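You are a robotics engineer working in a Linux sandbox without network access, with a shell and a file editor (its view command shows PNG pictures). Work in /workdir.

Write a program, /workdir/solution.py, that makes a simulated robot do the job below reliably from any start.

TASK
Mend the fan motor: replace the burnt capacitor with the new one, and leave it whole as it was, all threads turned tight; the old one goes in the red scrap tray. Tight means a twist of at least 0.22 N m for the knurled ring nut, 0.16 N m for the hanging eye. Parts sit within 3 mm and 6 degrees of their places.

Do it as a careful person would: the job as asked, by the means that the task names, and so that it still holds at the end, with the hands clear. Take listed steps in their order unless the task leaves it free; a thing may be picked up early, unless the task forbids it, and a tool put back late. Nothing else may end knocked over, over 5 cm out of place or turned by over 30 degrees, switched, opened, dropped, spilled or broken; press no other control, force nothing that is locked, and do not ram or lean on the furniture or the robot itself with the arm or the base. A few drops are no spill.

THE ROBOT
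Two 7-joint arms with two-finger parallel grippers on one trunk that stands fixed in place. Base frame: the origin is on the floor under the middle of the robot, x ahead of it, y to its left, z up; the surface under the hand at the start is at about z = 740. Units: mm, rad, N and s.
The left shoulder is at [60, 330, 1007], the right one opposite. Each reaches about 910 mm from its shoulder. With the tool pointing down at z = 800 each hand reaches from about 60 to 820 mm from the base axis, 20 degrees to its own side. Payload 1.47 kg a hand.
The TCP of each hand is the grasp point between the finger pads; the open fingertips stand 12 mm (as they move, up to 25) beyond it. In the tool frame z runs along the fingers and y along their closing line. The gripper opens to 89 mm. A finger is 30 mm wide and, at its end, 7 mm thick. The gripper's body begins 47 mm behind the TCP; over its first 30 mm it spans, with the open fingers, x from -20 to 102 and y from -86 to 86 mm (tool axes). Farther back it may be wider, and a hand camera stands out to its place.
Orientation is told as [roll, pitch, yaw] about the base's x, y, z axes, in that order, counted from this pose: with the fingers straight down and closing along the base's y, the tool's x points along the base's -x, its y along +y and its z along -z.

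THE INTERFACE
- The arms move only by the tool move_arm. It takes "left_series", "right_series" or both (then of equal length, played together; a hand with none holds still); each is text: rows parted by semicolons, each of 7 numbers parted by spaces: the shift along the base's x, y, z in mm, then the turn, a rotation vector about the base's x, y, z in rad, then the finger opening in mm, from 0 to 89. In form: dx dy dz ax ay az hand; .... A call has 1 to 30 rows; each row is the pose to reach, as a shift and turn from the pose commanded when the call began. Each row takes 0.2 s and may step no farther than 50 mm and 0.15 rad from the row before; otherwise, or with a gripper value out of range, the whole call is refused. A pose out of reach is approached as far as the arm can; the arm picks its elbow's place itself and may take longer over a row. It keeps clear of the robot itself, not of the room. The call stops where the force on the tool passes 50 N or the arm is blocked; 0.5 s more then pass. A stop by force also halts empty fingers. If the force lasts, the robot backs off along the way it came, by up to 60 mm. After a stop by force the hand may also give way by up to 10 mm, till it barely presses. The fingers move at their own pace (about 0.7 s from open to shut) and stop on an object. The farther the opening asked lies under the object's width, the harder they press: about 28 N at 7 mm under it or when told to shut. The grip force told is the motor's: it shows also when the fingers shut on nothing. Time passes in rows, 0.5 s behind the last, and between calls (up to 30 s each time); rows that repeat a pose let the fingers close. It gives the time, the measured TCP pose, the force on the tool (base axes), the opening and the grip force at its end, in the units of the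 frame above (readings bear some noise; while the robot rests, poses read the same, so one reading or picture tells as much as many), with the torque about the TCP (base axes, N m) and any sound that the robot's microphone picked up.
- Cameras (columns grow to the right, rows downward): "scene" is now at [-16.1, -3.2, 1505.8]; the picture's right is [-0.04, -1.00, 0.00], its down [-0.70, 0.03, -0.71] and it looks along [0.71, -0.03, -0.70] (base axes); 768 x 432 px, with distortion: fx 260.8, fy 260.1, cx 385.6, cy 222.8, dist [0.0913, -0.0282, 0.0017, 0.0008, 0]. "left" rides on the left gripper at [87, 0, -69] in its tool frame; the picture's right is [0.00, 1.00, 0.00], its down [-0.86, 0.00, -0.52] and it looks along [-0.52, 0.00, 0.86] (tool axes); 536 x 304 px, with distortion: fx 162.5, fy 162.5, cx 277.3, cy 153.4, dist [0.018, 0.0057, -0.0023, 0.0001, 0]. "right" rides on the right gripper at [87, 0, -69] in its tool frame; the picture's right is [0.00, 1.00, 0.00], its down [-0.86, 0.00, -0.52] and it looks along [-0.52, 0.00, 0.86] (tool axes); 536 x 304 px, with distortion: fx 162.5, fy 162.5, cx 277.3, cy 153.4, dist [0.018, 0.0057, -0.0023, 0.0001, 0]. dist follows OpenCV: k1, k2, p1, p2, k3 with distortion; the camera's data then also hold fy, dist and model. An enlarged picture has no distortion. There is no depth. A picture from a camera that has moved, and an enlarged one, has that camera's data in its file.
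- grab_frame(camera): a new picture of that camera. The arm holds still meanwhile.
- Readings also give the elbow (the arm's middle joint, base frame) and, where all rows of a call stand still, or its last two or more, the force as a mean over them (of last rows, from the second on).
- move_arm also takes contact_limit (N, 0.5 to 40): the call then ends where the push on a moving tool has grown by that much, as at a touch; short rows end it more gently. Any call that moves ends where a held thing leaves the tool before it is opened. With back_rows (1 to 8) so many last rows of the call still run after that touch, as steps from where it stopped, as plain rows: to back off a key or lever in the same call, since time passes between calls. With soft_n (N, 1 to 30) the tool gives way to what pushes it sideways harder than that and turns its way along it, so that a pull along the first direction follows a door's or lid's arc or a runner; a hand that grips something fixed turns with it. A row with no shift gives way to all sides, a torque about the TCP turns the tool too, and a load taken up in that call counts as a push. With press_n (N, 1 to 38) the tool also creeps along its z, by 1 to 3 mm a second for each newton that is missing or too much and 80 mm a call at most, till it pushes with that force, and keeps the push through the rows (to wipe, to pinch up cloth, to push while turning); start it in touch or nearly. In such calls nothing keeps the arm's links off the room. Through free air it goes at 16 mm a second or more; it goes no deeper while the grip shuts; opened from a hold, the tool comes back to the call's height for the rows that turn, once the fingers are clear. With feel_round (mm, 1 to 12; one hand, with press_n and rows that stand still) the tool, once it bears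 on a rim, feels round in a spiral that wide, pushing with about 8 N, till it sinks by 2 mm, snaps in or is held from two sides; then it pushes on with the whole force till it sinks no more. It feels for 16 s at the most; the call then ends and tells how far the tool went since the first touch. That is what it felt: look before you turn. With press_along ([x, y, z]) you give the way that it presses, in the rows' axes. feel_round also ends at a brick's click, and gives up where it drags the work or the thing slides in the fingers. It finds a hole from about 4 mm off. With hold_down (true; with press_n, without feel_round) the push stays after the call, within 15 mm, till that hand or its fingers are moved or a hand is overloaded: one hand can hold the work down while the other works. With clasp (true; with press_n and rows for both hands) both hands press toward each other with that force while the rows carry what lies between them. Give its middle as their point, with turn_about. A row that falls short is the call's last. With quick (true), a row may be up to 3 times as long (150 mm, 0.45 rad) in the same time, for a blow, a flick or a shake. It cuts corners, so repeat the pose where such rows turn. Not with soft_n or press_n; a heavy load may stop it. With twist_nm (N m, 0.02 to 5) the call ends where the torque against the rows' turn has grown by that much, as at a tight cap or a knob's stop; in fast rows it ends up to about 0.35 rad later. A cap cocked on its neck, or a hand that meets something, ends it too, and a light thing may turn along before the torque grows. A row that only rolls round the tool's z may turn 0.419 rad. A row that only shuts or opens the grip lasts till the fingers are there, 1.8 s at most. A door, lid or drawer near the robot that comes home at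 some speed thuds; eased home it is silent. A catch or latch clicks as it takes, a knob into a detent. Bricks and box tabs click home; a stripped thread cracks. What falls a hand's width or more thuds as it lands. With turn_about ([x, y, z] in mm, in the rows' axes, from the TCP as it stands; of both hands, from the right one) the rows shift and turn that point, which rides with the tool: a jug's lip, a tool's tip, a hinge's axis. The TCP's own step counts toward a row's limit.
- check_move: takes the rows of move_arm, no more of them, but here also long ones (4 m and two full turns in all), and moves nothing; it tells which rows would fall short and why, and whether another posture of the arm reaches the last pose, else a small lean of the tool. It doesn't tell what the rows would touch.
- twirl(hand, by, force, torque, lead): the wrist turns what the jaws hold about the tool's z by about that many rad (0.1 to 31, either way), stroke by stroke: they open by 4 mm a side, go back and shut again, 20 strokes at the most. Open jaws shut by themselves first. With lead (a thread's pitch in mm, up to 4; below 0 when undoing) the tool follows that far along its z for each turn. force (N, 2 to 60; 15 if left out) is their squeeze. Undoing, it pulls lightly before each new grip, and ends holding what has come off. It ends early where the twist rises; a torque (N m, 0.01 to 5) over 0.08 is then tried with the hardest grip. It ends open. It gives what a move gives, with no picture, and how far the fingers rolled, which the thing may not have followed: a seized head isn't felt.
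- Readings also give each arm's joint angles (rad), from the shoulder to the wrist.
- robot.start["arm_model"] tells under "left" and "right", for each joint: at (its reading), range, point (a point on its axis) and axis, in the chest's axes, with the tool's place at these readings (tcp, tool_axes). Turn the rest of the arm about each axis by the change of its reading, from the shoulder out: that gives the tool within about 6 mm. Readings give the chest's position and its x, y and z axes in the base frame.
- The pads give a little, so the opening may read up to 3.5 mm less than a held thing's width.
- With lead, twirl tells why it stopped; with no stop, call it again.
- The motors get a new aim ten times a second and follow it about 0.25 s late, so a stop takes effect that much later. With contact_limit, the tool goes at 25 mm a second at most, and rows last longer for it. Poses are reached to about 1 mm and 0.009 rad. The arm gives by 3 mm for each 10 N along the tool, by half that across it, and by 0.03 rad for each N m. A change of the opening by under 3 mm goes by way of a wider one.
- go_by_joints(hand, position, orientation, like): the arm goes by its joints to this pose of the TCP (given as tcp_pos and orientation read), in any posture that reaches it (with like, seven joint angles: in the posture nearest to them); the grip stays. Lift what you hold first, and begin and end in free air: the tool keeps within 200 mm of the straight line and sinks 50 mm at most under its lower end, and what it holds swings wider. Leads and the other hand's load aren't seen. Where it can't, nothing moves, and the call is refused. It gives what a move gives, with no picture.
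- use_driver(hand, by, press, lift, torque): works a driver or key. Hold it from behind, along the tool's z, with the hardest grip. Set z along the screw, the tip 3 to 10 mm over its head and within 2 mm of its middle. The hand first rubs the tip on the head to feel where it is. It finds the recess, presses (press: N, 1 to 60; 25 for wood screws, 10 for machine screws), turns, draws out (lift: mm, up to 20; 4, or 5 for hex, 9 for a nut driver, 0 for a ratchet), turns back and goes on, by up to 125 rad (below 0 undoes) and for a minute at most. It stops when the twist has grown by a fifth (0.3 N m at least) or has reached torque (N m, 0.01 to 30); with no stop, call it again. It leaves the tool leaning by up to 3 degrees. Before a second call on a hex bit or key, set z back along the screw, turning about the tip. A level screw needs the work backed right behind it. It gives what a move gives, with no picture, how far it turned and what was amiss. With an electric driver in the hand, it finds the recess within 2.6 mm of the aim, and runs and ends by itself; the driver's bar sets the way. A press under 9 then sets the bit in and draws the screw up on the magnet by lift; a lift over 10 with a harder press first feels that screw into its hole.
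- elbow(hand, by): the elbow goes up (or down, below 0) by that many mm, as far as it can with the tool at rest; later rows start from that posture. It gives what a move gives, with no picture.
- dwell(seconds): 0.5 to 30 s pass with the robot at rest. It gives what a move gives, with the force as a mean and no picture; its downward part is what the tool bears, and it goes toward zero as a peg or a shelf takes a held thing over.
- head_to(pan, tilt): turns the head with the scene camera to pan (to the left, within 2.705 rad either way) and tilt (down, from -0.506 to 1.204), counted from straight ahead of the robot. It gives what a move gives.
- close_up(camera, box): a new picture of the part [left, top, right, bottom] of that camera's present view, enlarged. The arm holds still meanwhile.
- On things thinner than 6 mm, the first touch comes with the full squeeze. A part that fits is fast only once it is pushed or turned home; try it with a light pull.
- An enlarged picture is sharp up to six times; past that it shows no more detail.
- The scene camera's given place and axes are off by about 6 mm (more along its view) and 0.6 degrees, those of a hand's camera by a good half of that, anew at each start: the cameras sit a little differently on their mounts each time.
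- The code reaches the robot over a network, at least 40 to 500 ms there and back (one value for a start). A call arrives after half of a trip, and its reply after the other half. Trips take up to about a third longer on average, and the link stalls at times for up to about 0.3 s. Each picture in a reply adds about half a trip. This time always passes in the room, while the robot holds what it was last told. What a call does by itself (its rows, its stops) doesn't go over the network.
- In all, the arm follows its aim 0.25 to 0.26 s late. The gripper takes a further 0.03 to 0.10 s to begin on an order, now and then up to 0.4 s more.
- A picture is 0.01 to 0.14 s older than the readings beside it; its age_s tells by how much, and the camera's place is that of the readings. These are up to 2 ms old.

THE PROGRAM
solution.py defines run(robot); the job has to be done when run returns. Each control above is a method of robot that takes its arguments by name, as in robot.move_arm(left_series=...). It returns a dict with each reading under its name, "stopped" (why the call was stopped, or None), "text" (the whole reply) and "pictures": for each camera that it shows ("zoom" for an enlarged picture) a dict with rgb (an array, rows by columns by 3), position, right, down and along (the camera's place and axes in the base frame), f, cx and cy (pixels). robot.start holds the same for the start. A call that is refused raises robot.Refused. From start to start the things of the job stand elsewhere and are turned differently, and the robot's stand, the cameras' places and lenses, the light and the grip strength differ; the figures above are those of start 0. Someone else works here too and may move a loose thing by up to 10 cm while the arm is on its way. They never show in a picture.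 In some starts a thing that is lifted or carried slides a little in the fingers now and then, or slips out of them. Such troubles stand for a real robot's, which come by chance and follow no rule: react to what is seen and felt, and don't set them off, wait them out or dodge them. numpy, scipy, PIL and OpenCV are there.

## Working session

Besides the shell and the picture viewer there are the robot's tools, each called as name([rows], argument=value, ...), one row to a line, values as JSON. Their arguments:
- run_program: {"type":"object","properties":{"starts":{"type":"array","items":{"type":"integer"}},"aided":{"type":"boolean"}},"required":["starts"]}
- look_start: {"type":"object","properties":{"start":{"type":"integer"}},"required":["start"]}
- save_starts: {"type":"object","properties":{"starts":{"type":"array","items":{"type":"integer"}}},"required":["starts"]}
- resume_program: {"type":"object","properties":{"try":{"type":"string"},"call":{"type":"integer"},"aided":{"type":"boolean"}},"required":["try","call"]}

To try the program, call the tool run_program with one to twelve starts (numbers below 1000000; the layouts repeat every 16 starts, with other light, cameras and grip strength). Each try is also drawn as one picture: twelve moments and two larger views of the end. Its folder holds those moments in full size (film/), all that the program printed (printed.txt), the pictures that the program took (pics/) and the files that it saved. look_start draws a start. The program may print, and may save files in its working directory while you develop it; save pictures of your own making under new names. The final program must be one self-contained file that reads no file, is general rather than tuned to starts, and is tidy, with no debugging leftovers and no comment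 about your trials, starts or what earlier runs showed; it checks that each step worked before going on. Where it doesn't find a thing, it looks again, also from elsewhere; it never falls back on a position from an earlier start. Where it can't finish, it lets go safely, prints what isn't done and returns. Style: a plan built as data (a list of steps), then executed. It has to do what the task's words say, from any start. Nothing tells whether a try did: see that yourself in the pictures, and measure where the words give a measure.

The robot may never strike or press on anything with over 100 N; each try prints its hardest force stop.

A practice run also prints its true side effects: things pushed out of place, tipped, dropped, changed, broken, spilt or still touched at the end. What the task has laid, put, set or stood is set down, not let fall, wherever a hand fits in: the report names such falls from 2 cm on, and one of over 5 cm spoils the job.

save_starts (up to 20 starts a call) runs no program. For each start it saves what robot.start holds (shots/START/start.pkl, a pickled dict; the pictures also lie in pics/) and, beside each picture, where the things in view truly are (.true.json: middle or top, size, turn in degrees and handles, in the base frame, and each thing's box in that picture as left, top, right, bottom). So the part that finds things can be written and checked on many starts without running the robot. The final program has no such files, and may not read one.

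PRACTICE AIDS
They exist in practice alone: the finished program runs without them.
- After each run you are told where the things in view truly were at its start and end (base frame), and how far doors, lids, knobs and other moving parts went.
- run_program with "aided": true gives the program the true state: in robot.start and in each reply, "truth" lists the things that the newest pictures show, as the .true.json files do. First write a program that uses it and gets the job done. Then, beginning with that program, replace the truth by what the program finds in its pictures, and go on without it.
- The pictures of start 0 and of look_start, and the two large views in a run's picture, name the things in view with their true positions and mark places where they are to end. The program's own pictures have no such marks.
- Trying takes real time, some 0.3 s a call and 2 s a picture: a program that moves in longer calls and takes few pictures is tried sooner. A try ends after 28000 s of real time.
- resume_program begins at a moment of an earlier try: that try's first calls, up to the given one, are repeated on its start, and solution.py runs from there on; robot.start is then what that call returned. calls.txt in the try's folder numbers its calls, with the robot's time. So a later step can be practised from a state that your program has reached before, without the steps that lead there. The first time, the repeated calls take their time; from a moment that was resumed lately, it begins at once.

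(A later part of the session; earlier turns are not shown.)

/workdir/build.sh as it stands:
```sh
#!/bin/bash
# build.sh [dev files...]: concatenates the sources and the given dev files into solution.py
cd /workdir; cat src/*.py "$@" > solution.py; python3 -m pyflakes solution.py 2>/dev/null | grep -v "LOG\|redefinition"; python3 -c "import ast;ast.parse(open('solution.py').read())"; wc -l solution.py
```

```bash
cd /workdir && cat src/55_finder.py src/60_handler.py
```

```text
# ---------------------------------------------------------------- finding things

class Finder(Mover):
    """Keeps the bench up to date from the cameras and by touch."""

    def __init__(self, robot):
        super().__init__(robot)
        self.head = Camera(robot)
        self.cameras = {hand: Camera(robot, hand) for hand in self.hands}

    def overview(self):
        self.rest()
        return self.head.look(block((260, 1050), (-480, 620), (self.bench.level,)))

    def survey(self):
        """Takes the arms out of the head's view and charts the table."""
        bench = self.bench
        for hand in self.hands:
            hand.grip = 89.0
            if not hand.go(hand.rest_pose(), hand.swing_to(hand.rest_pose())):
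                raise Trouble(f"the {hand.side} hand did not get out of the way")
        self.robot.head_to(pan=0.0, tilt=0.8)
        self.head.look()
        view = self.overview()
        self.head.learn_grey(bench.cells()[40:175:4, 90:290:4].reshape(-1, 3), view)
        bench.chart(view)
        for camera in self.cameras.values():
            camera.learn_grey(bench.spots(20))
        for part in (NEW, TRAY):
            bench.lost[part] = next(iter(bench.sightings(view, part)), bench.motor.pos)

    def measure_motor(self):
        """Looks at the motor's vents from all sides and touches its top; this also calibrates the left camera."""
        hand, camera, bench = self.left, self.cameras[self.left], self.bench
        hand.grip = 89.0
        sightings = []
        for roll, lean in ((2.4, 0.0), (1.6, 0.3), (0.8, 0.0), (0.0, 0.4), (-0.8, 0.0), (-1.6, -0.3), (-2.4, 0.0)):
            foot = bench.motor.pos
            inward = unit((hand.shoulder - foot) * [1, 1, 0])
            tool = tool_pose(foot + 240 * UP + 45 * inward, hand.bearing(foot) + math.pi + roll, lean)
            self.travel(hand, tool.shifted(-tool.axes[:, 2] * [120, 120, 0]))
            view = camera.look(turned((95 if sightings else 130, HOUSING_HEIGHT)) + foot)
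            if vents := find_vents(view, foot, bench.level + HOUSING_HEIGHT):
                sightings.append((camera.reading, vents[0]))
                bench.place_motor(upright([*vents[1], bench.level]))
        if len(sightings) < 5:
            raise Trouble("the motor's vents are not in sight")
        bench.place_motor(calibrate(camera, sightings, bench.motor.pos, 10.0))
        excess = self.touch_top(EYE, 15, 4.0)
        if not abs(excess) < 8:
            raise Trouble("the top of the motor is not where it was seen")
        bench.place_motor(calibrate(camera, sightings, bench.motor.pos + excess * UP, 0.1))

    # ------------------------------------------------------------ looking closely

    def viewpoint(self, hand, target, distance, yaw, part=None):
        """A pose near a yaw from which a hand's camera sees a point from at least a distance, or None."""
        mount, outline = self.cameras[hand].mount, hand.outline()
        airspace, terrain = self.bench.airspace(), self.bench.terrain(0, [part])
        choices = itertools.product((0, 30, 60, 100, 150), (0.0, 0.3, 0.55, -0.25), SWINGS)
        for farther, lean, swing in sorted(choices, key=lambda c: c[0] / 150 + abs(c[1]) + abs(c[2])):
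            tool = tool_pose([0, 0, 0], yaw + swing, lean)
            tool = tool.shifted(target - (tool @ mount).carry((distance + farther) * UP))
            sight = np.linspace(target, (tool @ mount).pos, 40)[6:]
            if hand.reaches(tool) and overlap(airspace, tool.carry(outline)) < 0 and overlap(terrain, sight) < 0:
                return tool
        return None

    def look_at(self, part, place, hands, yaw=None):
        """Close pictures of a place, or None. The calibrated left camera takes two, a quarter turn apart."""
        distance = 140 + 1.2 * part.radius
        for hand in hands:
            if not hand.load:
                hand.grip = 89.0
            if tool := self.viewpoint(hand, place, distance, hand.pose.yaw if yaw is None else yaw, part):
                tools, views = [tool], []
                if hand is self.left:
                    tools.insert(0, self.viewpoint(hand, place, distance, tool.yaw - math.copysign(1.6, hand.roll_for(tool)), part))
                for tool in tools:
                    self.travel(hand, tool)
                    views.append(self.cameras[hand].look(ball(place, part.radius + 28)))
                return Matcher(views[::-1], part, place)
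        return None

    def inspect(self, part, place, hands=None, yaw=None):
        """Looks closely for a part near a place and notes how it rests; tells whether it is there."""
        known = self.bench.poses.get(part)
        for _ in range(3):
            matcher = self.look_at(part, place, hands or self.hands, yaw)
            if not matcher:
                return False
            match = matcher.fit_resting([[*place[:2], height] for height in self.bench.supports(part, place)], known)
            if not matcher.convinces(match):
                return False
            before, place = place, match.pose.carry(part.middle)
            if level_distance(before, place) < 20:
                break
        self.bench.poses[part] = part.nearest_alike(match.pose, known)
        self.bench.lost.pop(part, None)
        return True

    def confirm(self, part, hand, yaw=None):
        """Looks whether a part is still in its place, and for it if not."""
        if not self.inspect(part, self.bench.poses[part].carry(part.middle), [hand], yaw):
            self.bench.lose(part)
            self.search(part)

    def see_eye(self):
        """Finds which way the eye's ring stands on the shaft."""
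        pose = self.bench.poses[EYE]
        matcher = self.look_at(EYE, pose.carry(EYE.middle), [self.left], self.bench.motor.yaw + 0.7)
        match = matcher and matcher.fit([pose.spun(k * ROUND) for k in range(12)], 0, SPIN)
        if not match or match.outline < 0.3:
            raise Trouble("the hanging eye is not to be made out")
        self.bench.poses[EYE] = match.pose

    def note_eye(self):
        self.see_eye()
        self.bench.eye_yaw = self.bench.poses[EYE].yaw - self.bench.motor.yaw

    def see_canopy_aslant(self):
        """Finds to which side the canopy leans when it is caught on the shaft's tip."""
        motor = self.bench.motor
        matcher = self.look_at(CANOPY, motor.carry(CANOPY_ASLANT.carry(CANOPY.middle) * UP), [self.left])
        match = matcher and matcher.fit([motor.spun(k * ROUND / 2) @ CANOPY_ASLANT for k in range(48)], 0)
        if not match or match.outline < 0.35:
            raise Trouble("the canopy is not to be made out")
        self.bench.poses[CANOPY] = match.pose

    def see_socket(self):
        """Finds on which side of the shaft the clip sits."""
        bench = self.bench
        matcher = self.look_at(CANOPY, bench.seat(CANOPY).carry(25 * UP), [self.left], bench.motor.yaw)
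        if not matcher:
            raise Trouble("no hand can look at the socket")
        matcher = Matcher(matcher.views, CLIP, bench.seat(CLIP).pos)
        motors = [bench.motor.spun(k * 2 * math.pi / VENT_COUNT) for k in range(VENT_COUNT)]
        matches = [matcher.judge(motor @ bench.motor.inverse() @ bench.seat(CLIP)) for motor in motors]
        best = np.argmax([match.score for match in matches])
        if matches[best].fill < 0.4:
            raise Trouble("the clip is not to be made out")
        bench.place_motor(motors[best], (CLIP, OLD))

    # ------------------------------------------------------------ searching

    def look_round(self, place):
        """A wide picture of the table round a place, or None."""
        target = np.array([*place[:2], max(self.bench.terrain(10)[cell_of(place)], self.bench.level + 100)])
        for hand in self.hands:
            if tool := self.viewpoint(hand, target, 190, hand.pose.yaw):
                self.travel(hand, tool)
                return self.cameras[hand].look()
        return None

    def outlooks(self, place):
        """Pictures of the table: round a place, from the head, and from all sides of the motor."""
        yield self.look_round(place)
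        yield self.overview()
        for k in range(6):
            yield self.look_round(self.bench.motor.carry(rot_z(k * math.pi / 3) @ [-170, 0, 0]))

    def feel_on_shaft(self, part):
        """Feels whether a part is on the shaft, and notes how it rests there."""
        excess = self.touch_top(part, 225 - part.seat[1] - part.height, 4.0)
        if part is CANOPY and excess > 20:
            self.see_canopy_aslant()
        elif -3 < excess < 20:
            self.bench.poses[part] = self.bench.seat(part).shifted(excess * UP)
            if part is EYE:
                self.see_eye()
        return part in self.bench.poses

    def search(self, part):
        """Finds a lost part."""
        bench = self.bench
        if part not in bench.lost:
            return
        place = bench.lost[part]
        if part in (EYE, NUT, CANOPY) and level_distance(place, bench.motor.pos) < 40 + 1.5 * part.radius:
            if self.feel_on_shaft(part):
                del bench.lost[part]
                return
        if self.inspect(part, np.array([*place[:2], min(bench.supports(part, place))]) + part.middle):
            return
        tried = []
        for view in filter(None, self.outlooks(place)):
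            for sighting in bench.sightings(view, part):
                if all(level_distance(sighting, other) > 15 for other in tried):
                    tried.append(sighting)
                    if self.inspect(part, sighting):
                        return
        raise Trouble(f"the {part.name} is nowhere to be seen")


# ---------------------------------------------------------------- picking up and setting down

@dataclass(frozen=True, eq=False)
class Grasp:
    hand: Hand
    tool: Pose            # in the part's frame
    width: float
    opening: float
    tipping: float = 0.0  # the turn about the closing line before the part is set down

    def fits(self, pose, terrain):
        tool = pose @ self.tool
        return self.hand.reaches(tool) and overlap(terrain, tool.carry(hand_points(self.width, self.opening))) < -0.5


def plain_grasps(hand, part, pose):
    """The grasps with which an upright part goes on to the motor, the deeper ones first."""
    yaws = sorted(np.arange(0, 2 * math.pi - 0.01, part.period), key=lambda yaw: abs(hand.roll_for(pose.spun(yaw))))
    opening = part.opening if hand.side == "left" else min(part.width + 36, 89)
    return [Grasp(hand, tool_pose((part.grip + less) * UP, yaw), part.width, opening)
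            for less in ((0, 5) if part.seat[0] else (0,)) for yaw in yaws]


def level_pinches(part, pose):
    """The pinches of a resting part that have a level closing line: the point, the tool's yaw and the width."""
    for (height, line, width), side in itertools.product(part.pinches, (1, -1)):
        x, y, z = side * pose.axes @ line
        if abs(z) < 0.3:
            yield height * UP, math.atan2(-x, y), width


def pinch_grasp(hand, part, pose, pinch, lean, tipping=0.0, deepest=6, skew=0.0):
    """The grasp whose pads cover a pinch best, with the fingertips clear of the table before and after the tipping."""
    point, yaw, width = pinch
    axes = pose.axes.T @ tool_pose(point, yaw + skew, lean).axes
    aside, depth = (values.ravel() for values in np.mgrid[-12:13, -3:deepest + 1])
    cover = np.minimum(depth, 15 - np.abs(aside)) - 0.01 * np.abs(aside)
    for up, corner in itertools.product((pose.axes[2], turn(-tipping * axes[:, 1]) @ pose.axes[2]), (-15, 15)):
        heights = (point + np.outer(corner - aside, axes[:, 0]) + np.outer(depth, axes[:, 2])) @ up
        cover[heights < (part.points @ up).min() + 1.3] = -math.inf
    best = np.argmax(cover)
    tool = Pose(point - axes @ [aside[best], 0, fingertip(width) - depth[best]], axes)
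    return Grasp(hand, tool, width, min(width + (22 if hand.side == "left" else 36) + 30 * abs(skew), 89), tipping)


def tipping_grasps(hand, part, pose):
    """The grasps by which a toppled part can be turned upright, or else on to its side."""
    grasps = []
    for pinch in sorted(level_pinches(part, pose), key=lambda pinch: round(abs(pose.axes[:, 2] @ rot_z(pinch[1]) @ Y), 1)):
        x, y, z = pose.axes[:, 2] @ rot_z(pinch[1])
        angle = math.atan2(-x, z) % (2 * math.pi)
        if abs(y) < 0.3 and 0.1 < angle < 3.6:
            tipping = min(angle, 1.7) if angle < 2.7 else math.pi / 2
            grasps.append(pinch_grasp(hand, part, pose, pinch, -min(tipping, 0.6), tipping))
    return grasps


def any_grasps(hands, part, pose):
    """The grasps by which a part can be taken to a better place. A flat part turns to suit fingers that close askew."""
    choices = itertools.product((0.0, 0.2, -0.2, 0.4, -0.4, 0.6, -0.6), (0.0, 0.3, -0.3, 0.55, -0.55), (6, 1), hands)
    for lean, skew, deepest, hand in sorted(choices, key=lambda choice: abs(choice[0]) + abs(choice[1])):
        for pinch in level_pinches(part, pose):
            if pinch[2] < 20 or not skew:
                yield pinch_grasp(hand, part, pose, pinch, lean, deepest=deepest, skew=skew)


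class Handler(Finder):
    """Picks parts up and sets them down."""

    def close_on(self, hand, part, width):
        opening = hand.grip
        hand.set_grip(0.0)
        if not width - 4.5 < hand.opening < width + 2.5:
            self.bench.lose(part)
            hand.set_grip(opening)
            raise Trouble(f"the fingers missed the {part.name}")
        hold = hand.pose.inverse() @ self.bench.poses.pop(part)
        hand.load, hand.load_width, hand.hold = part, width, hold.shifted(-hold.carry(part.middle) * Y)
        hand.snapped = False

    def let_go(self, hand, pose, opening):
        part, hand.load = hand.load, None
        self.bench.poses[part] = pose
        hand.set_grip(opening)

    def pick(self, part, grasp):
        hand, pose = grasp.hand, self.bench.poses[part]
        hand.grip = grasp.opening
        self.come_down(hand, pose @ grasp.tool, part)
        self.close_on(hand, part, grasp.width)
        hand.shift(22 * UP, step=8)

    def set_down(self, hand, pose):
        """Lowers the held part till it rests, and lets it go."""
        part, tool = hand.load, pose @ hand.hold.inverse()
        self.travel(hand, tool.shifted(25 * UP))
        if not hand.lower(hand.pos[2] - tool.pos[2] + 12):
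            raise Trouble(f"the {part.name} found nothing to rest on")
        error = hand.pos - tool.pos
        self.let_go(hand, pose.shifted(error * [1, 1, 0]), hand.load_width + 12)
        hand.shift(45 * UP, step=15)
        if abs(error[2]) > 5:
            self.confirm(part, hand)

    def useful_grasps(self, part, pose, taker):
        """The grasps that bring a part into the taker's hand as it is needed, or nearer to that."""
        if pose.stands:
            return plain_grasps(taker, part, pose)
        if part is OLD:
            return [pinch_grasp(taker, part, pose, pinch, 0.0) for pinch in level_pinches(part, pose)]
        return tipping_grasps(taker, part, pose)

    def choose_grasp(self, part, taker, hands):
        """A grasp for one of the hands, or None; and whether it is the one that the taker needs."""
        pose = self.bench.poses[part]
        useful = self.useful_grasps(part, pose, taker) if taker in hands else []
        for grasps, margins in ((useful, (12, 4)), (any_grasps(hands, part, pose), (12, 4, 0))):
            for terrain, grasp in itertools.product((self.bench.terrain(margin, [part]) for margin in margins), grasps):
                if grasp.fits(pose, terrain):
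                    return grasp, grasps is useful and not grasp.tipping
        return None, False

    def spot_for(self, hand, taker, tipping):
        """A pose on the table for the held part, from which the taker can go on."""
        part, terrain = hand.load, self.bench.terrain(15)
        axes = turn(tipping * hand.pose.axes[:, 1]) @ hand.pose.axes @ hand.hold.axes
        if axes[2, 2] > 0.99:
            axes = rot_z(Pose(hand.pos, axes).yaw)
        placing = Grasp(hand, hand.hold.inverse(), hand.load_width, hand.load_width + 12)
        least_roll = 1.0 if tipping > 0.8 else 0.0
        for room, grasps in ((50, self.useful_grasps(part, Pose(hand.pos, axes), taker)), (20, [])):
            spots = [spot for spot in self.bench.spots(part.radius + room)
                     if all(280 < level_distance(spot, arm.shoulder) < 630 for arm in (hand, taker))]
            for spot, swing in itertools.product(sorted(spots, key=lambda spot: level_distance(spot, hand.pos)), SWINGS):
                pose = part.resting(rot_z(swing) @ axes, spot)
                if least_roll <= abs(hand.roll_for(pose @ placing.tool)) < 2.3 and placing.fits(pose.shifted(5 * UP), terrain):
                    if not grasps or any(abs(taker.roll_for(pose @ g.tool)) < 2.2 and g.fits(pose, terrain) for g in grasps):
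                        return pose
        raise Trouble(f"there is no room for the {part.name}")

    def park(self, hand, taker, tipping=0.0):
        self.set_down(hand, self.spot_for(hand, taker, tipping))

    def fetch(self, part, taker):
        """Gets a part into the taker's hand; if need be it is first turned upright or taken to a better place."""
        hands = sorted(self.hands, key=lambda hand: hand is not taker)
        for _ in range(8):
            grasp, _ = self.choose_grasp(part, taker, hands)
            if not grasp:
                self.bench.lose(part)
                break
            self.confirm(part, grasp.hand, (self.bench.poses[part] @ grasp.tool).yaw)
            grasp, needed = self.choose_grasp(part, taker, hands)
            if grasp and self.working in (self.left, grasp.hand):
                self.pick(part, grasp)
                if needed:
                    return
                self.park(grasp.hand, taker, grasp.tipping)
        raise Trouble(f"the fingers cannot get at the {part.name}")

    def free_hands(self):
        """Sets down what the hands hold; what is fast on the motor is let go there."""
        for hand in self.hands:
            if part := hand.load:
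                if hand.comes_up():
                    self.park(hand, hand)
                else:
                    self.let_go(hand, hand.pose @ hand.hold, hand.load_width + 16)
                    self.bench.lose(part)
```

```bash
cd /workdir && cat src/70_job.py src/80_plan.py; cat dev/log.py dev/watch.py dev/inject.py
```

```text
# ---------------------------------------------------------------- the work on the motor

LOOSEN, TIGHTEN = 1, -1


class Job(Handler):
    """The left hand does the work on the motor; the right one helps with what is out of its reach."""

    def way_out(self, part):
        inward = unit((self.left.shoulder - self.bench.motor.pos) * [1, 1, 0])
        return [aside * inward + up * UP for aside, up in part.way_out]

    def grip_on_seat(self, part, direction=LOOSEN):
        """Grips a part on the motor, with room for the wrist to roll in a direction."""
        hand, pose = self.left, self.bench.poses[part]
        tools = [tool_pose(pose.pos + part.grip * UP, pose.yaw + yaw) for yaw in np.arange(0, 2 * math.pi - 0.01, part.period)]
        if part.seat[0]:
            tool = min(tools, key=lambda tool: abs(wrap(tool.yaw - self.bench.motor.yaw)))
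        else:
            tool = min((tool for tool in tools if direction * hand.roll_for(tool) > -2.2), key=lambda tool: direction * hand.roll_for(tool))
        hand.grip = part.opening
        self.come_down(hand, tool, part)
        self.close_on(hand, part, part.width)

    def let_go_on_seat(self, part, height=0.0):
        foot = self.bench.seat(part).pos + height * UP
        self.let_go(self.left, upright(foot, (self.left.pose @ self.left.hold).yaw), part.opening)

    def regrip(self, part, height, direction):
        """Opens, rolls back as far as the wrist allows and grips the threaded part again."""
        hand = self.left
        self.let_go_on_seat(part, height)
        back = -direction * part.period * math.floor((direction * hand.wrist_roll + ROLL_LIMIT + 0.1) / part.period)
        tool = tool_pose(self.bench.poses[part].pos + part.grip * UP, hand.pose.yaw + back)
        hand.roll(back)
        hand.settle(tool, tries=2)
        self.close_on(hand, part, part.width)

    # ------------------------------------------------------------ taking apart

    def unscrew(self, part, height):
        hand = self.left
        for _ in range(16):
            angle = ROLL_LIMIT - hand.wrist_roll
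            rise = part.pitch * angle / (2 * math.pi)
            hand.roll(angle, rise, soft_n=2)
            height += rise
            if hand.comes_up():
                return
            self.regrip(part, height, LOOSEN)
        raise Trouble(f"the {part.name} does not come off its thread")

    def lift_out(self, part):
        hand = self.left
        seated = self.bench.seat(part).pos - hand.pose.axes @ hand.hold.pos
        for offset in self.way_out(part):
            if seated[2] + offset[2] > hand.pos[2] and not hand.go(Pose(seated + offset, hand.pose.axes), step=10):
                hand.stay(4)
                raise Trouble(f"the {part.name} does not come off")

    def take_off(self, part):
        height = self.bench.poses[part].pos[2] - self.bench.seat(part).pos[2]
        self.grip_on_seat(part)
        if part.pitch:
            self.unscrew(part, height)
        else:
            self.left.shift(9 * UP, step=1.5)
        self.lift_out(part)

    def put_aside(self, part):
        """Takes a part off the motor and stands it on the table."""
        bench = self.bench
        self.search(part)
        if bench.on_seat(part):
            self.take_off(part)
        elif bench.poses[part].carry(part.points)[:, 2].min() > bench.level + 5:
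            self.fetch(part, self.left)
        else:
            return
        self.park(self.left, self.left)

    def tray_place(self, hand, hold, axes):
        """A pose in the tray for the burnt capacitor, held in a way, or None; and how far the hand has to lean for it."""
        tray, terrain = self.bench.poses[TRAY], self.bench.terrain(8, [OLD])
        placing = Grasp(hand, hold.inverse(), OLD.width, OLD.width + 12)
        inward = unit((hand.shoulder - tray.pos) * [1, 1, 0])
        square = tray.yaw - Pose(tray.pos, axes @ hold.axes.T).yaw
        for lean, nearer, quarter in itertools.product((0.0, 0.2, 0.4), (0, 12), (0, 2, 1, 3)):
            turned_axes = turn(lean * np.cross(UP, inward)) @ rot_z(square + quarter * math.pi / 2) @ axes
            pose = OLD.resting(turned_axes, tray.pos + TRAY_FLOOR * UP + nearer * inward)
            if placing.fits(pose.shifted(2 * UP), terrain) and abs(hand.roll_for(pose @ placing.tool)) < 2.6:
                return pose, lean
        return None, math.inf

    def scrap(self):
        """Lays the burnt capacitor in the tray and looks that it is there."""
        bench = self.bench
        self.search(TRAY)
        self.search(OLD)
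        if not bench.in_tray(OLD):
            hand = min(self.hands, key=lambda hand: self.tray_place(hand, tool_pose(OLD.grip * UP, 0).inverse(), np.eye(3))[1])
            if bench.on_seat(OLD):
                self.take_off(OLD)
                if hand is not self.left:
                    self.park(self.left, hand)
            if not hand.load:
                self.fetch(OLD, hand)
            self.confirm(TRAY, hand)
            pose, _ = self.tray_place(hand, hand.hold, hand.pose.axes @ hand.hold.axes)
            if not pose:
                raise Trouble("the scrap tray is out of reach")
            self.set_down(hand, pose)
        self.confirm(TRAY, self.working)
        self.confirm(OLD, self.working)
        if not bench.in_tray(OLD):
            bench.lose(TRAY)
            raise Trouble("the burnt capacitor is not in the tray")

    # ------------------------------------------------------------ putting together

    def bring_over(self, part):
        """Brings the held part over its seat; gives the tool's pose for the part seated."""
        hand, seat = self.left, self.bench.seat(part)
        spins = sorted(np.arange(0, 2 * math.pi - 0.01, part.period), key=lambda spin: abs(wrap(spin)))
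        goals = [seat.spun(spin) @ hand.hold.inverse() for spin in spins]
        if part.pitch:
            goal = max((goal for goal in goals if hand.roll_for(goal) < 2.1), key=hand.roll_for)
        elif part.seat[0]:
            goal = min(goals, key=lambda goal: abs(wrap(goal.yaw - seat.yaw)))
        else:
            goal = next(goal for goal in goals if -3.0 < hand.roll_for(goal) < 2.5)
        first, *others = [goal.shifted(offset) for offset in self.way_out(part)[::-1]]
        self.travel(hand, first)
        for tool in others:
            hand.go(tool, step=6, contact_limit=5)
        return goal

    def sink_in(self, part, goal):
        """Lowers the held part on to its seat, or to the start of its thread; tells whether it got there."""
        hand, end = self.left, goal.pos[2] + part.thread

        def is_down():
            return hand.snapped or hand.pos[2] < end + 3.5
        hand.settle(goal.shifted(self.way_out(part)[0]), within=0.8)
        if not hand.lower(hand.pos[2] - end - 12):
            hand.settle(goal.shifted((part.thread + 12) * UP), within=0.4)
            hand.lower(16)
        for _ in range(4):
            height = hand.pos[2]
            hand.stay(10, press_n=part.push, soft_n=3)
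            if is_down():
                return True
            if hand.pos[2] > height - 3:
                break
        hand.stay(3, press_n=max(part.push, 8), feel_round=5)
        return is_down() or "held from two sides" in (hand.stopped or "")

    def offer(self, part):
        goal = self.bring_over(part)
        if self.left.stopped or not self.sink_in(part, goal):
            self.lift_out(part)
            raise Trouble(f"the {part.name} does not go into its place")

    def push_home(self, part):
        """Lets go and presses on the part; tells whether it is home."""
        if self.left.load:
            self.let_go_on_seat(part)
        return abs(self.touch_top(part, 15, part.push)) < 2.5 and (self.left.snapped or part is CANOPY)

    def run_down(self, part):
        """Turns a part down its thread till the twist rises; tells whether it then stands on its seat."""
        hand = self.left
        for _ in range(3):
            if not hand.load:
                self.grip_on_seat(part, TIGHTEN)
            for _ in range(12):
                hand.roll(-ROLL_LIMIT - hand.wrist_roll, step=0.3, press_n=4, soft_n=2, twist_nm=0.1)
                if hand.stopped:
                    break
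                self.regrip(part, 1.5, TIGHTEN)
            caught = bool(hand.stopped)
            self.let_go_on_seat(part, 1.0)
            if not caught:
                break
            if abs(self.touch_top(part, 22, 4.0)) < 2.5:
                return True
        return False

    def tighten(self, part):
        """Turns a part on in small steps till the twist has twice been well over what is asked, or once far over it."""
        hand, twists = self.left, [0.0, 0.0]
        self.grip_on_seat(part, TIGHTEN)
        for _ in range(24):
            hand.roll(-0.05, rest=3)
            twists = sorted([*twists, hand.twist])[-2:]
            if twists[0] > part.tight + 0.08 or twists[1] > part.tight + 0.2:
                break
        self.let_go_on_seat(part)
        hand.shift(25 * UP, step=10)
        if np.mean(twists) < part.tight + 0.04:
            raise Trouble(f"the {part.name} is not tight")

    def mount(self, part):
        """Puts a part in its place on the motor and makes it fast."""
        self.search(part)
        if not self.bench.on_seat(part):
            self.fetch(part, self.left)
            self.offer(part)
        if not (self.run_down(part) if part.pitch else self.push_home(part)):
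            self.bench.lose(part)
            self.put_aside(part)
            if part is NUT:  # it looks the same from both ends, but takes the thread from one only
                self.bench.poses[part] = self.bench.poses[part] @ part.half_turn(Y)
            raise Trouble(f"the {part.name} did not go home")
        if part.pitch:
            self.tighten(part)


# ---------------------------------------------------------------- the plan

PLAN = [
    ("chart the table", Job.survey),
    ("measure the motor", Job.measure_motor),
    ("note how the hanging eye stands", Job.note_eye),
    ("find the new capacitor", Job.search, NEW),
    ("find the scrap tray", Job.search, TRAY),
    ("unscrew the hanging eye", Job.put_aside, EYE),
    ("unscrew the ring nut", Job.put_aside, NUT),
    ("lift off the canopy", Job.put_aside, CANOPY),
    ("find the socket", Job.see_socket),
    ("pull off the clip", Job.put_aside, CLIP),
    ("lay the burnt capacitor in the scrap tray", Job.scrap),
    ("plug in the new capacitor", Job.mount, NEW),
    ("push on the clip", Job.mount, CLIP),
    ("put on the canopy", Job.mount, CANOPY),
    ("screw on the ring nut and tighten it", Job.mount, NUT),
    ("screw on the hanging eye and tighten it", Job.mount, EYE),
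    ("take the hands clear", Job.rest),
]
ATTEMPTS = 7


def carry_out(job, action, *arguments):
    """Tries a step, each time from the state that the last trouble left; tells whether it is done."""
    for _ in range(ATTEMPTS):
        try:
            job.free_hands()
            action(job, *arguments)
            return True
        except Exception as trouble:  # whatever it is, the hands have to get the chance to let go safely
            print(f"Trouble: {trouble}.")
            if isinstance(trouble, Dropped):
                job.bench.lose(trouble.part, trouble.pose)
    return False


def run(robot):
    job = Job(robot)
    for index, (_, action, *arguments) in enumerate(PLAN):
        if not carry_out(job, action, *arguments):
            carry_out(job, Job.rest)
            print("Not done: " + "; ".join(name for name, *_ in PLAN[index:-1]) + ".")
            return
    print("The fan motor is mended.")

import pickle, traceback
class Logged:
    """Dev harness: logs every call to a file."""
    def __init__(self, robot):
        self._r = robot; self.start = robot.start; self.Refused = robot.Refused
        self._f = open('log.txt', 'w'); self._n = 0; self.truth = {}; self.records = []; self.last = robot.start
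        self._note(robot.start)
    def _note(self, r):
        for t in r.get('truth', []) or []: self.truth[t['name']] = t
    def say(self, *a):
        print('   #', *a, file=self._f, flush=True)
    def __getattr__(self, name):
        fn = getattr(self._r, name)
        def call(**kw):
            self._n += 1
            try: r = fn(**kw)
            except Exception as e:
                print(self._n, name, 'REFUSED', e, file=self._f, flush=True); raise
            s = 'right' if ('right_series' in kw or kw.get('hand') == 'right') else 'left'
            k2 = {k: v for k, v in kw.items() if not k.endswith('_series')}
            rows = kw.get(s + '_series', '').split(';')
            last = ' '.join(f'{float(v):.3g}' for v in rows[-1].split())
            if s + '_tcp_pos' in r:
                self.last = r
                print(f"{self._n} t={r['time']} {s[0]} {name if name != 'move_arm' else ''}[{len(rows)}: {last}]{k2 or ''} p={r[s+'_tcp_pos']} o={r[s+'_orientation']} F={r[s+'_wrist_force']} T={r[s+'_ft_torque']} op={r[s+'_opening']} j={np.round(r[s+'_joint angles'],2).tolist()} j7={r[s+'_joint angles'][6]:.2f}",
                      ('STOP ' + r['stopped'][:90].replace('(left hand): ', '').replace('stopped in ', '').replace('the force on the tool ', '')[:48]) if r['stopped'] else '',
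                      [l[:160] for l in r['text'].split('\n') if not l.startswith(('left', 'right', 'chest', 'head', 'time', 'stop'))] or '', file=self._f, flush=True)
            else:
                print(self._n, name, last, k2, r['text'][:200] if name == 'check_move' else '', file=self._f, flush=True)
            if r.get('pictures'):
                self._note(r)
                for key, p in r['pictures'].items():
                    self.records.append(dict(n=self._n, tag=getattr(self, 'tag', ''), camera=kw.get('camera'), pic={k: v for k, v in p.items()}, truth=r.get('truth'), extra=getattr(self, 'extra', None),
                        state={k: v for k, v in self.last.items() if k.startswith(('left', 'right', 'time'))}))
            return r
        return call
    tag = ''; extra = None
    def close(self):
        self._f.close()
        for rec in self.records:
            rec['pic']['png'] = cv2.imencode('.png', rec['pic'].pop('rgb'))[1]
        pickle.dump(self.records, open('records.pkl', 'wb'))

_run = run
def run(robot):
    global LOG
    LOG = Logged(robot)
    try:
        _run(LOG)
    except Exception:
        LOG.say(traceback.format_exc()); print(traceback.format_exc()[-300:])
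    finally:
        LOG.close()

TRUE = {EYE: 'hanging eye', NUT: 'knurled ring nut', CANOPY: 'canopy', CLIP: 'retaining clip', OLD: 'burnt capacitor', NEW: 'new capacitor', TRAY: 'fan scrap tray'}
import time as _time, sys as _sys
def _f(a, n=1): return np.round(np.asarray(a, float), n).tolist()
def _wrap(cls, name, after=None, before=None):
    fn = getattr(cls, name)
    def call(self, *a, **k):
        if before: before(self, *a, **k)
        r = fn(self, *a, **k)
        if after: after(self, r, *a, **k)
        return r
    setattr(cls, name, call)
def _looked(self, view, points=None):
    LOG.records[-1]['extra'] = dict(view=(view.pose.pos, view.pose.axes), grey=self.grey.copy())
_wrap(Camera, 'look', _looked)
def _truth(part, pose):
    t = next((t for t in (LOG.records[-1]['truth'] or []) if t['name'] == TRUE[part]), None)
    if not t: return ''
    if part is TRAY: return f"ERR {_f(pose.pos + [0, 0, 4] - t['top'])} yaw {math.degrees(wrap(2 * (pose.yaw - math.radians(t['yaw'] + 90))) / 2):.0f}"
    dy = math.degrees(wrap((pose.yaw - math.radians(t['yaw'] + (180 if part is EYE else 90))) * 2 * math.pi / part.period) * part.period / 2 / math.pi)
    return f"ERR {_f(pose.carry(part.middle) - t['centre'])} yaw {dy:.0f} true tilt {t.get('tilt')} at {t['centre']}"
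def _fitted(self, m, places, known):
    LOG.records[-1]['extra'].update(part=self.part.name, places=places, n=len(self.views), pose=(m.pose.pos, m.pose.axes))
    LOG.say('FIT', self.part.name, len(self.views), 'views', _f(m.pose.pos), 'tilt %.0f' % math.degrees(math.acos(np.clip(m.pose.axes[2, 2], -1, 1))), 'levels', _f([p[2] for p in places], 0),
            'score %.2f o %.2f f %.2f' % (m.score, m.outline, m.fill), 'GOOD' if self.convinces(m) else 'BAD', _truth(self.part, m.pose), 'cpu %.1f' % (_time.process_time() - self._t))
_wrap(Matcher, 'fit_resting', _fitted, lambda self, places, known: setattr(self, '_t', _time.process_time()))
_wrap(Mover, 'touch_top', lambda s, r, part, *a: LOG.say('TOP', part.name, '%.1f' % r, 'snapped', s.left.snapped))
_wrap(Finder, 'see_eye', lambda s, r: LOG.say('EYE', _truth(EYE, s.bench.poses[EYE])))
_wrap(Finder, 'see_socket', lambda s, r: LOG.say('SOCKET', _truth(CLIP, s.bench.poses[CLIP])))
_wrap(Finder, 'measure_motor', lambda s, r: LOG.say('MOTOR', _f(s.bench.motor.pos, 2), _f(s.bench.motor.yaw, 3), _truth(CANOPY, s.bench.poses[CANOPY])))
_wrap(Bench, 'sightings', lambda s, r, view, part: (LOG.records[-1]['extra'].update(sight=part.name), LOG.say('SIGHT', part.name, _f(r, 0), _truth(part, upright([0, 0, 0]))[-30:])))
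_wrap(Handler, 'pick', None, lambda s, part, g: LOG.say('PICK', part.name, g.hand.side, 'tool', _f(g.tool.pos), 'lean %.2f' % math.acos(-np.clip((s.bench.poses[part] @ g.tool).axes[2, 2], -1, 1)), 'width', g.width, 'tipping %.2f' % g.tipping))
_wrap(Handler, 'set_down', None, lambda s, hand, pose: LOG.say('SET', hand.load.name, _f(pose.pos), 'yaw %.2f' % pose.yaw))
_wrap(Job, 'offer', lambda s, r, part: LOG.say('OFFERED', part.name, _f((s.left.pose @ s.left.hold).pos - s.bench.seat(part).pos)))
_carry = carry_out
_print = print
def print(*a, **k):
    if k: return _print(*a, **k)
    _print(f'[{LOG._n}]', *a); LOG.say('PRINT', *a)
    e = _sys.exc_info()[1]
    if e and not isinstance(e, Trouble): LOG.say('CRASH', traceback.format_exc()); _print('CRASH')
def carry_out(job, action, *arguments):
    LOG.tag = action.__name__ + ''.join(' ' + a.name for a in arguments); LOG.say('=====', LOG.tag)
    return _carry(job, getattr(Job, action.__name__), *arguments)

# dev only: lets carried parts fall now and then, to exercise the recoveries
import os as _os, re as _re
_seed = int(abs(sum(sum(v) for k, v in [(0, [0])])))
_state = dict(rng=None, count={})
_play = Hand.play
def _dropping_play(self, rows, **options):
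    if _state['rng'] is None:
        _state['rng'] = np.random.default_rng(int(abs(sum(self.robot.start['left_tcp_pos']) * 10 + self.robot.start['pictures']['scene']['f'] * 100)))
    rng, part = _state['rng'], self.load
    length = np.linalg.norm(rows[-1][:2])
    if part and not options and length > 40 and _state['count'].get(part.name, 0) < 1 and rng.random() < DROP_RATE * min(length, 200) / 200 and part.name in DROP_PARTS:
        _state['count'][part.name] = _state['count'].get(part.name, 0) + 1
        k = rng.integers(len(rows))
        rows = rows[:k + 3]
        text = "; ".join(" ".join(f"{v:.4f}" for v in [*row, min(self.load_width + 24, 89) if i >= k else self.grip]) for i, row in enumerate(rows))
        LOG.say('INJECT', part.name, 'at', np.round((self.pose @ self.hold).pos + rows[k][:3]))
        self.read(self.robot.move_arm(**{self.side + "_series": text}))
        return _play(self, [[0.0] * 6] * 3) if False else _dropped(self)
    return _play(self, rows, **options)
def _dropped(self):
    part, self.load = self.load, None
    raise Dropped(part, self.pose @ self.hold)
Hand.play = _dropping_play
DROP_RATE = 0.6
DROP_PARTS = ('hanging eye', 'ring nut', 'clip', 'burnt capacitor', 'new capacitor', 'canopy')
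```

```bash
cd /workdir && ./build.sh dev/watch.py dev/inject.py dev/log.py && cat dev/digest.py | head -60
```

```text
1742 solution.py
# digest.py runs...: troubles, drops and doubtful fits
import sys,re
for run in sys.argv[1:]:
    print('==',run.split('/')[-1]); n=0; last=None; rep=0
    for l in open(run+'/log.txt'):
        m=re.match(r'(\d+) ',l)
        if m: n=int(m.group(1))
        l=l.strip(); out=None
        if 'passed its limit' in l or 'blocked' in l: out='FORCE '+l[:60]
        if l.startswith('# PRINT') and 'slipped' not in l: out=l[8:110]
        if l.startswith('# PRINT') and 'slipped' in l and not (last or '').startswith('INJECT'): out='NATURAL '+l[8:110]
        if l.startswith(('# INJECT','# CRASH')): out=l[2:60]
        if l.startswith('# FIT'):
            e=re.search(r'ERR \[([^\]]*)\] yaw (-?\d+)(?: true tilt (\d+))?',l); tilt=int(re.search(r' tilt (\d+)',l).group(1)); good='GOOD' in l
            err=max(abs(float(v)) for v in e.group(1).split(',')) if e else 99
            wrong=e and e.group(3) and abs(int(e.group(3))-tilt)>15 and not ('burnt' in l and abs(int(e.group(3))-tilt)==180) or e and 'new cap' in l and abs(int(e.group(2)))>20
            if good and (err>(4 if '2 views' in l else 8) or wrong) or not good and err<10: out=re.sub(r'levels \[[^\]]*\] | cpu.*','',l[2:]).replace(', ',',')[:170]
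        if out:
            if out!=last: print('  ',n,out)
            last=out
```

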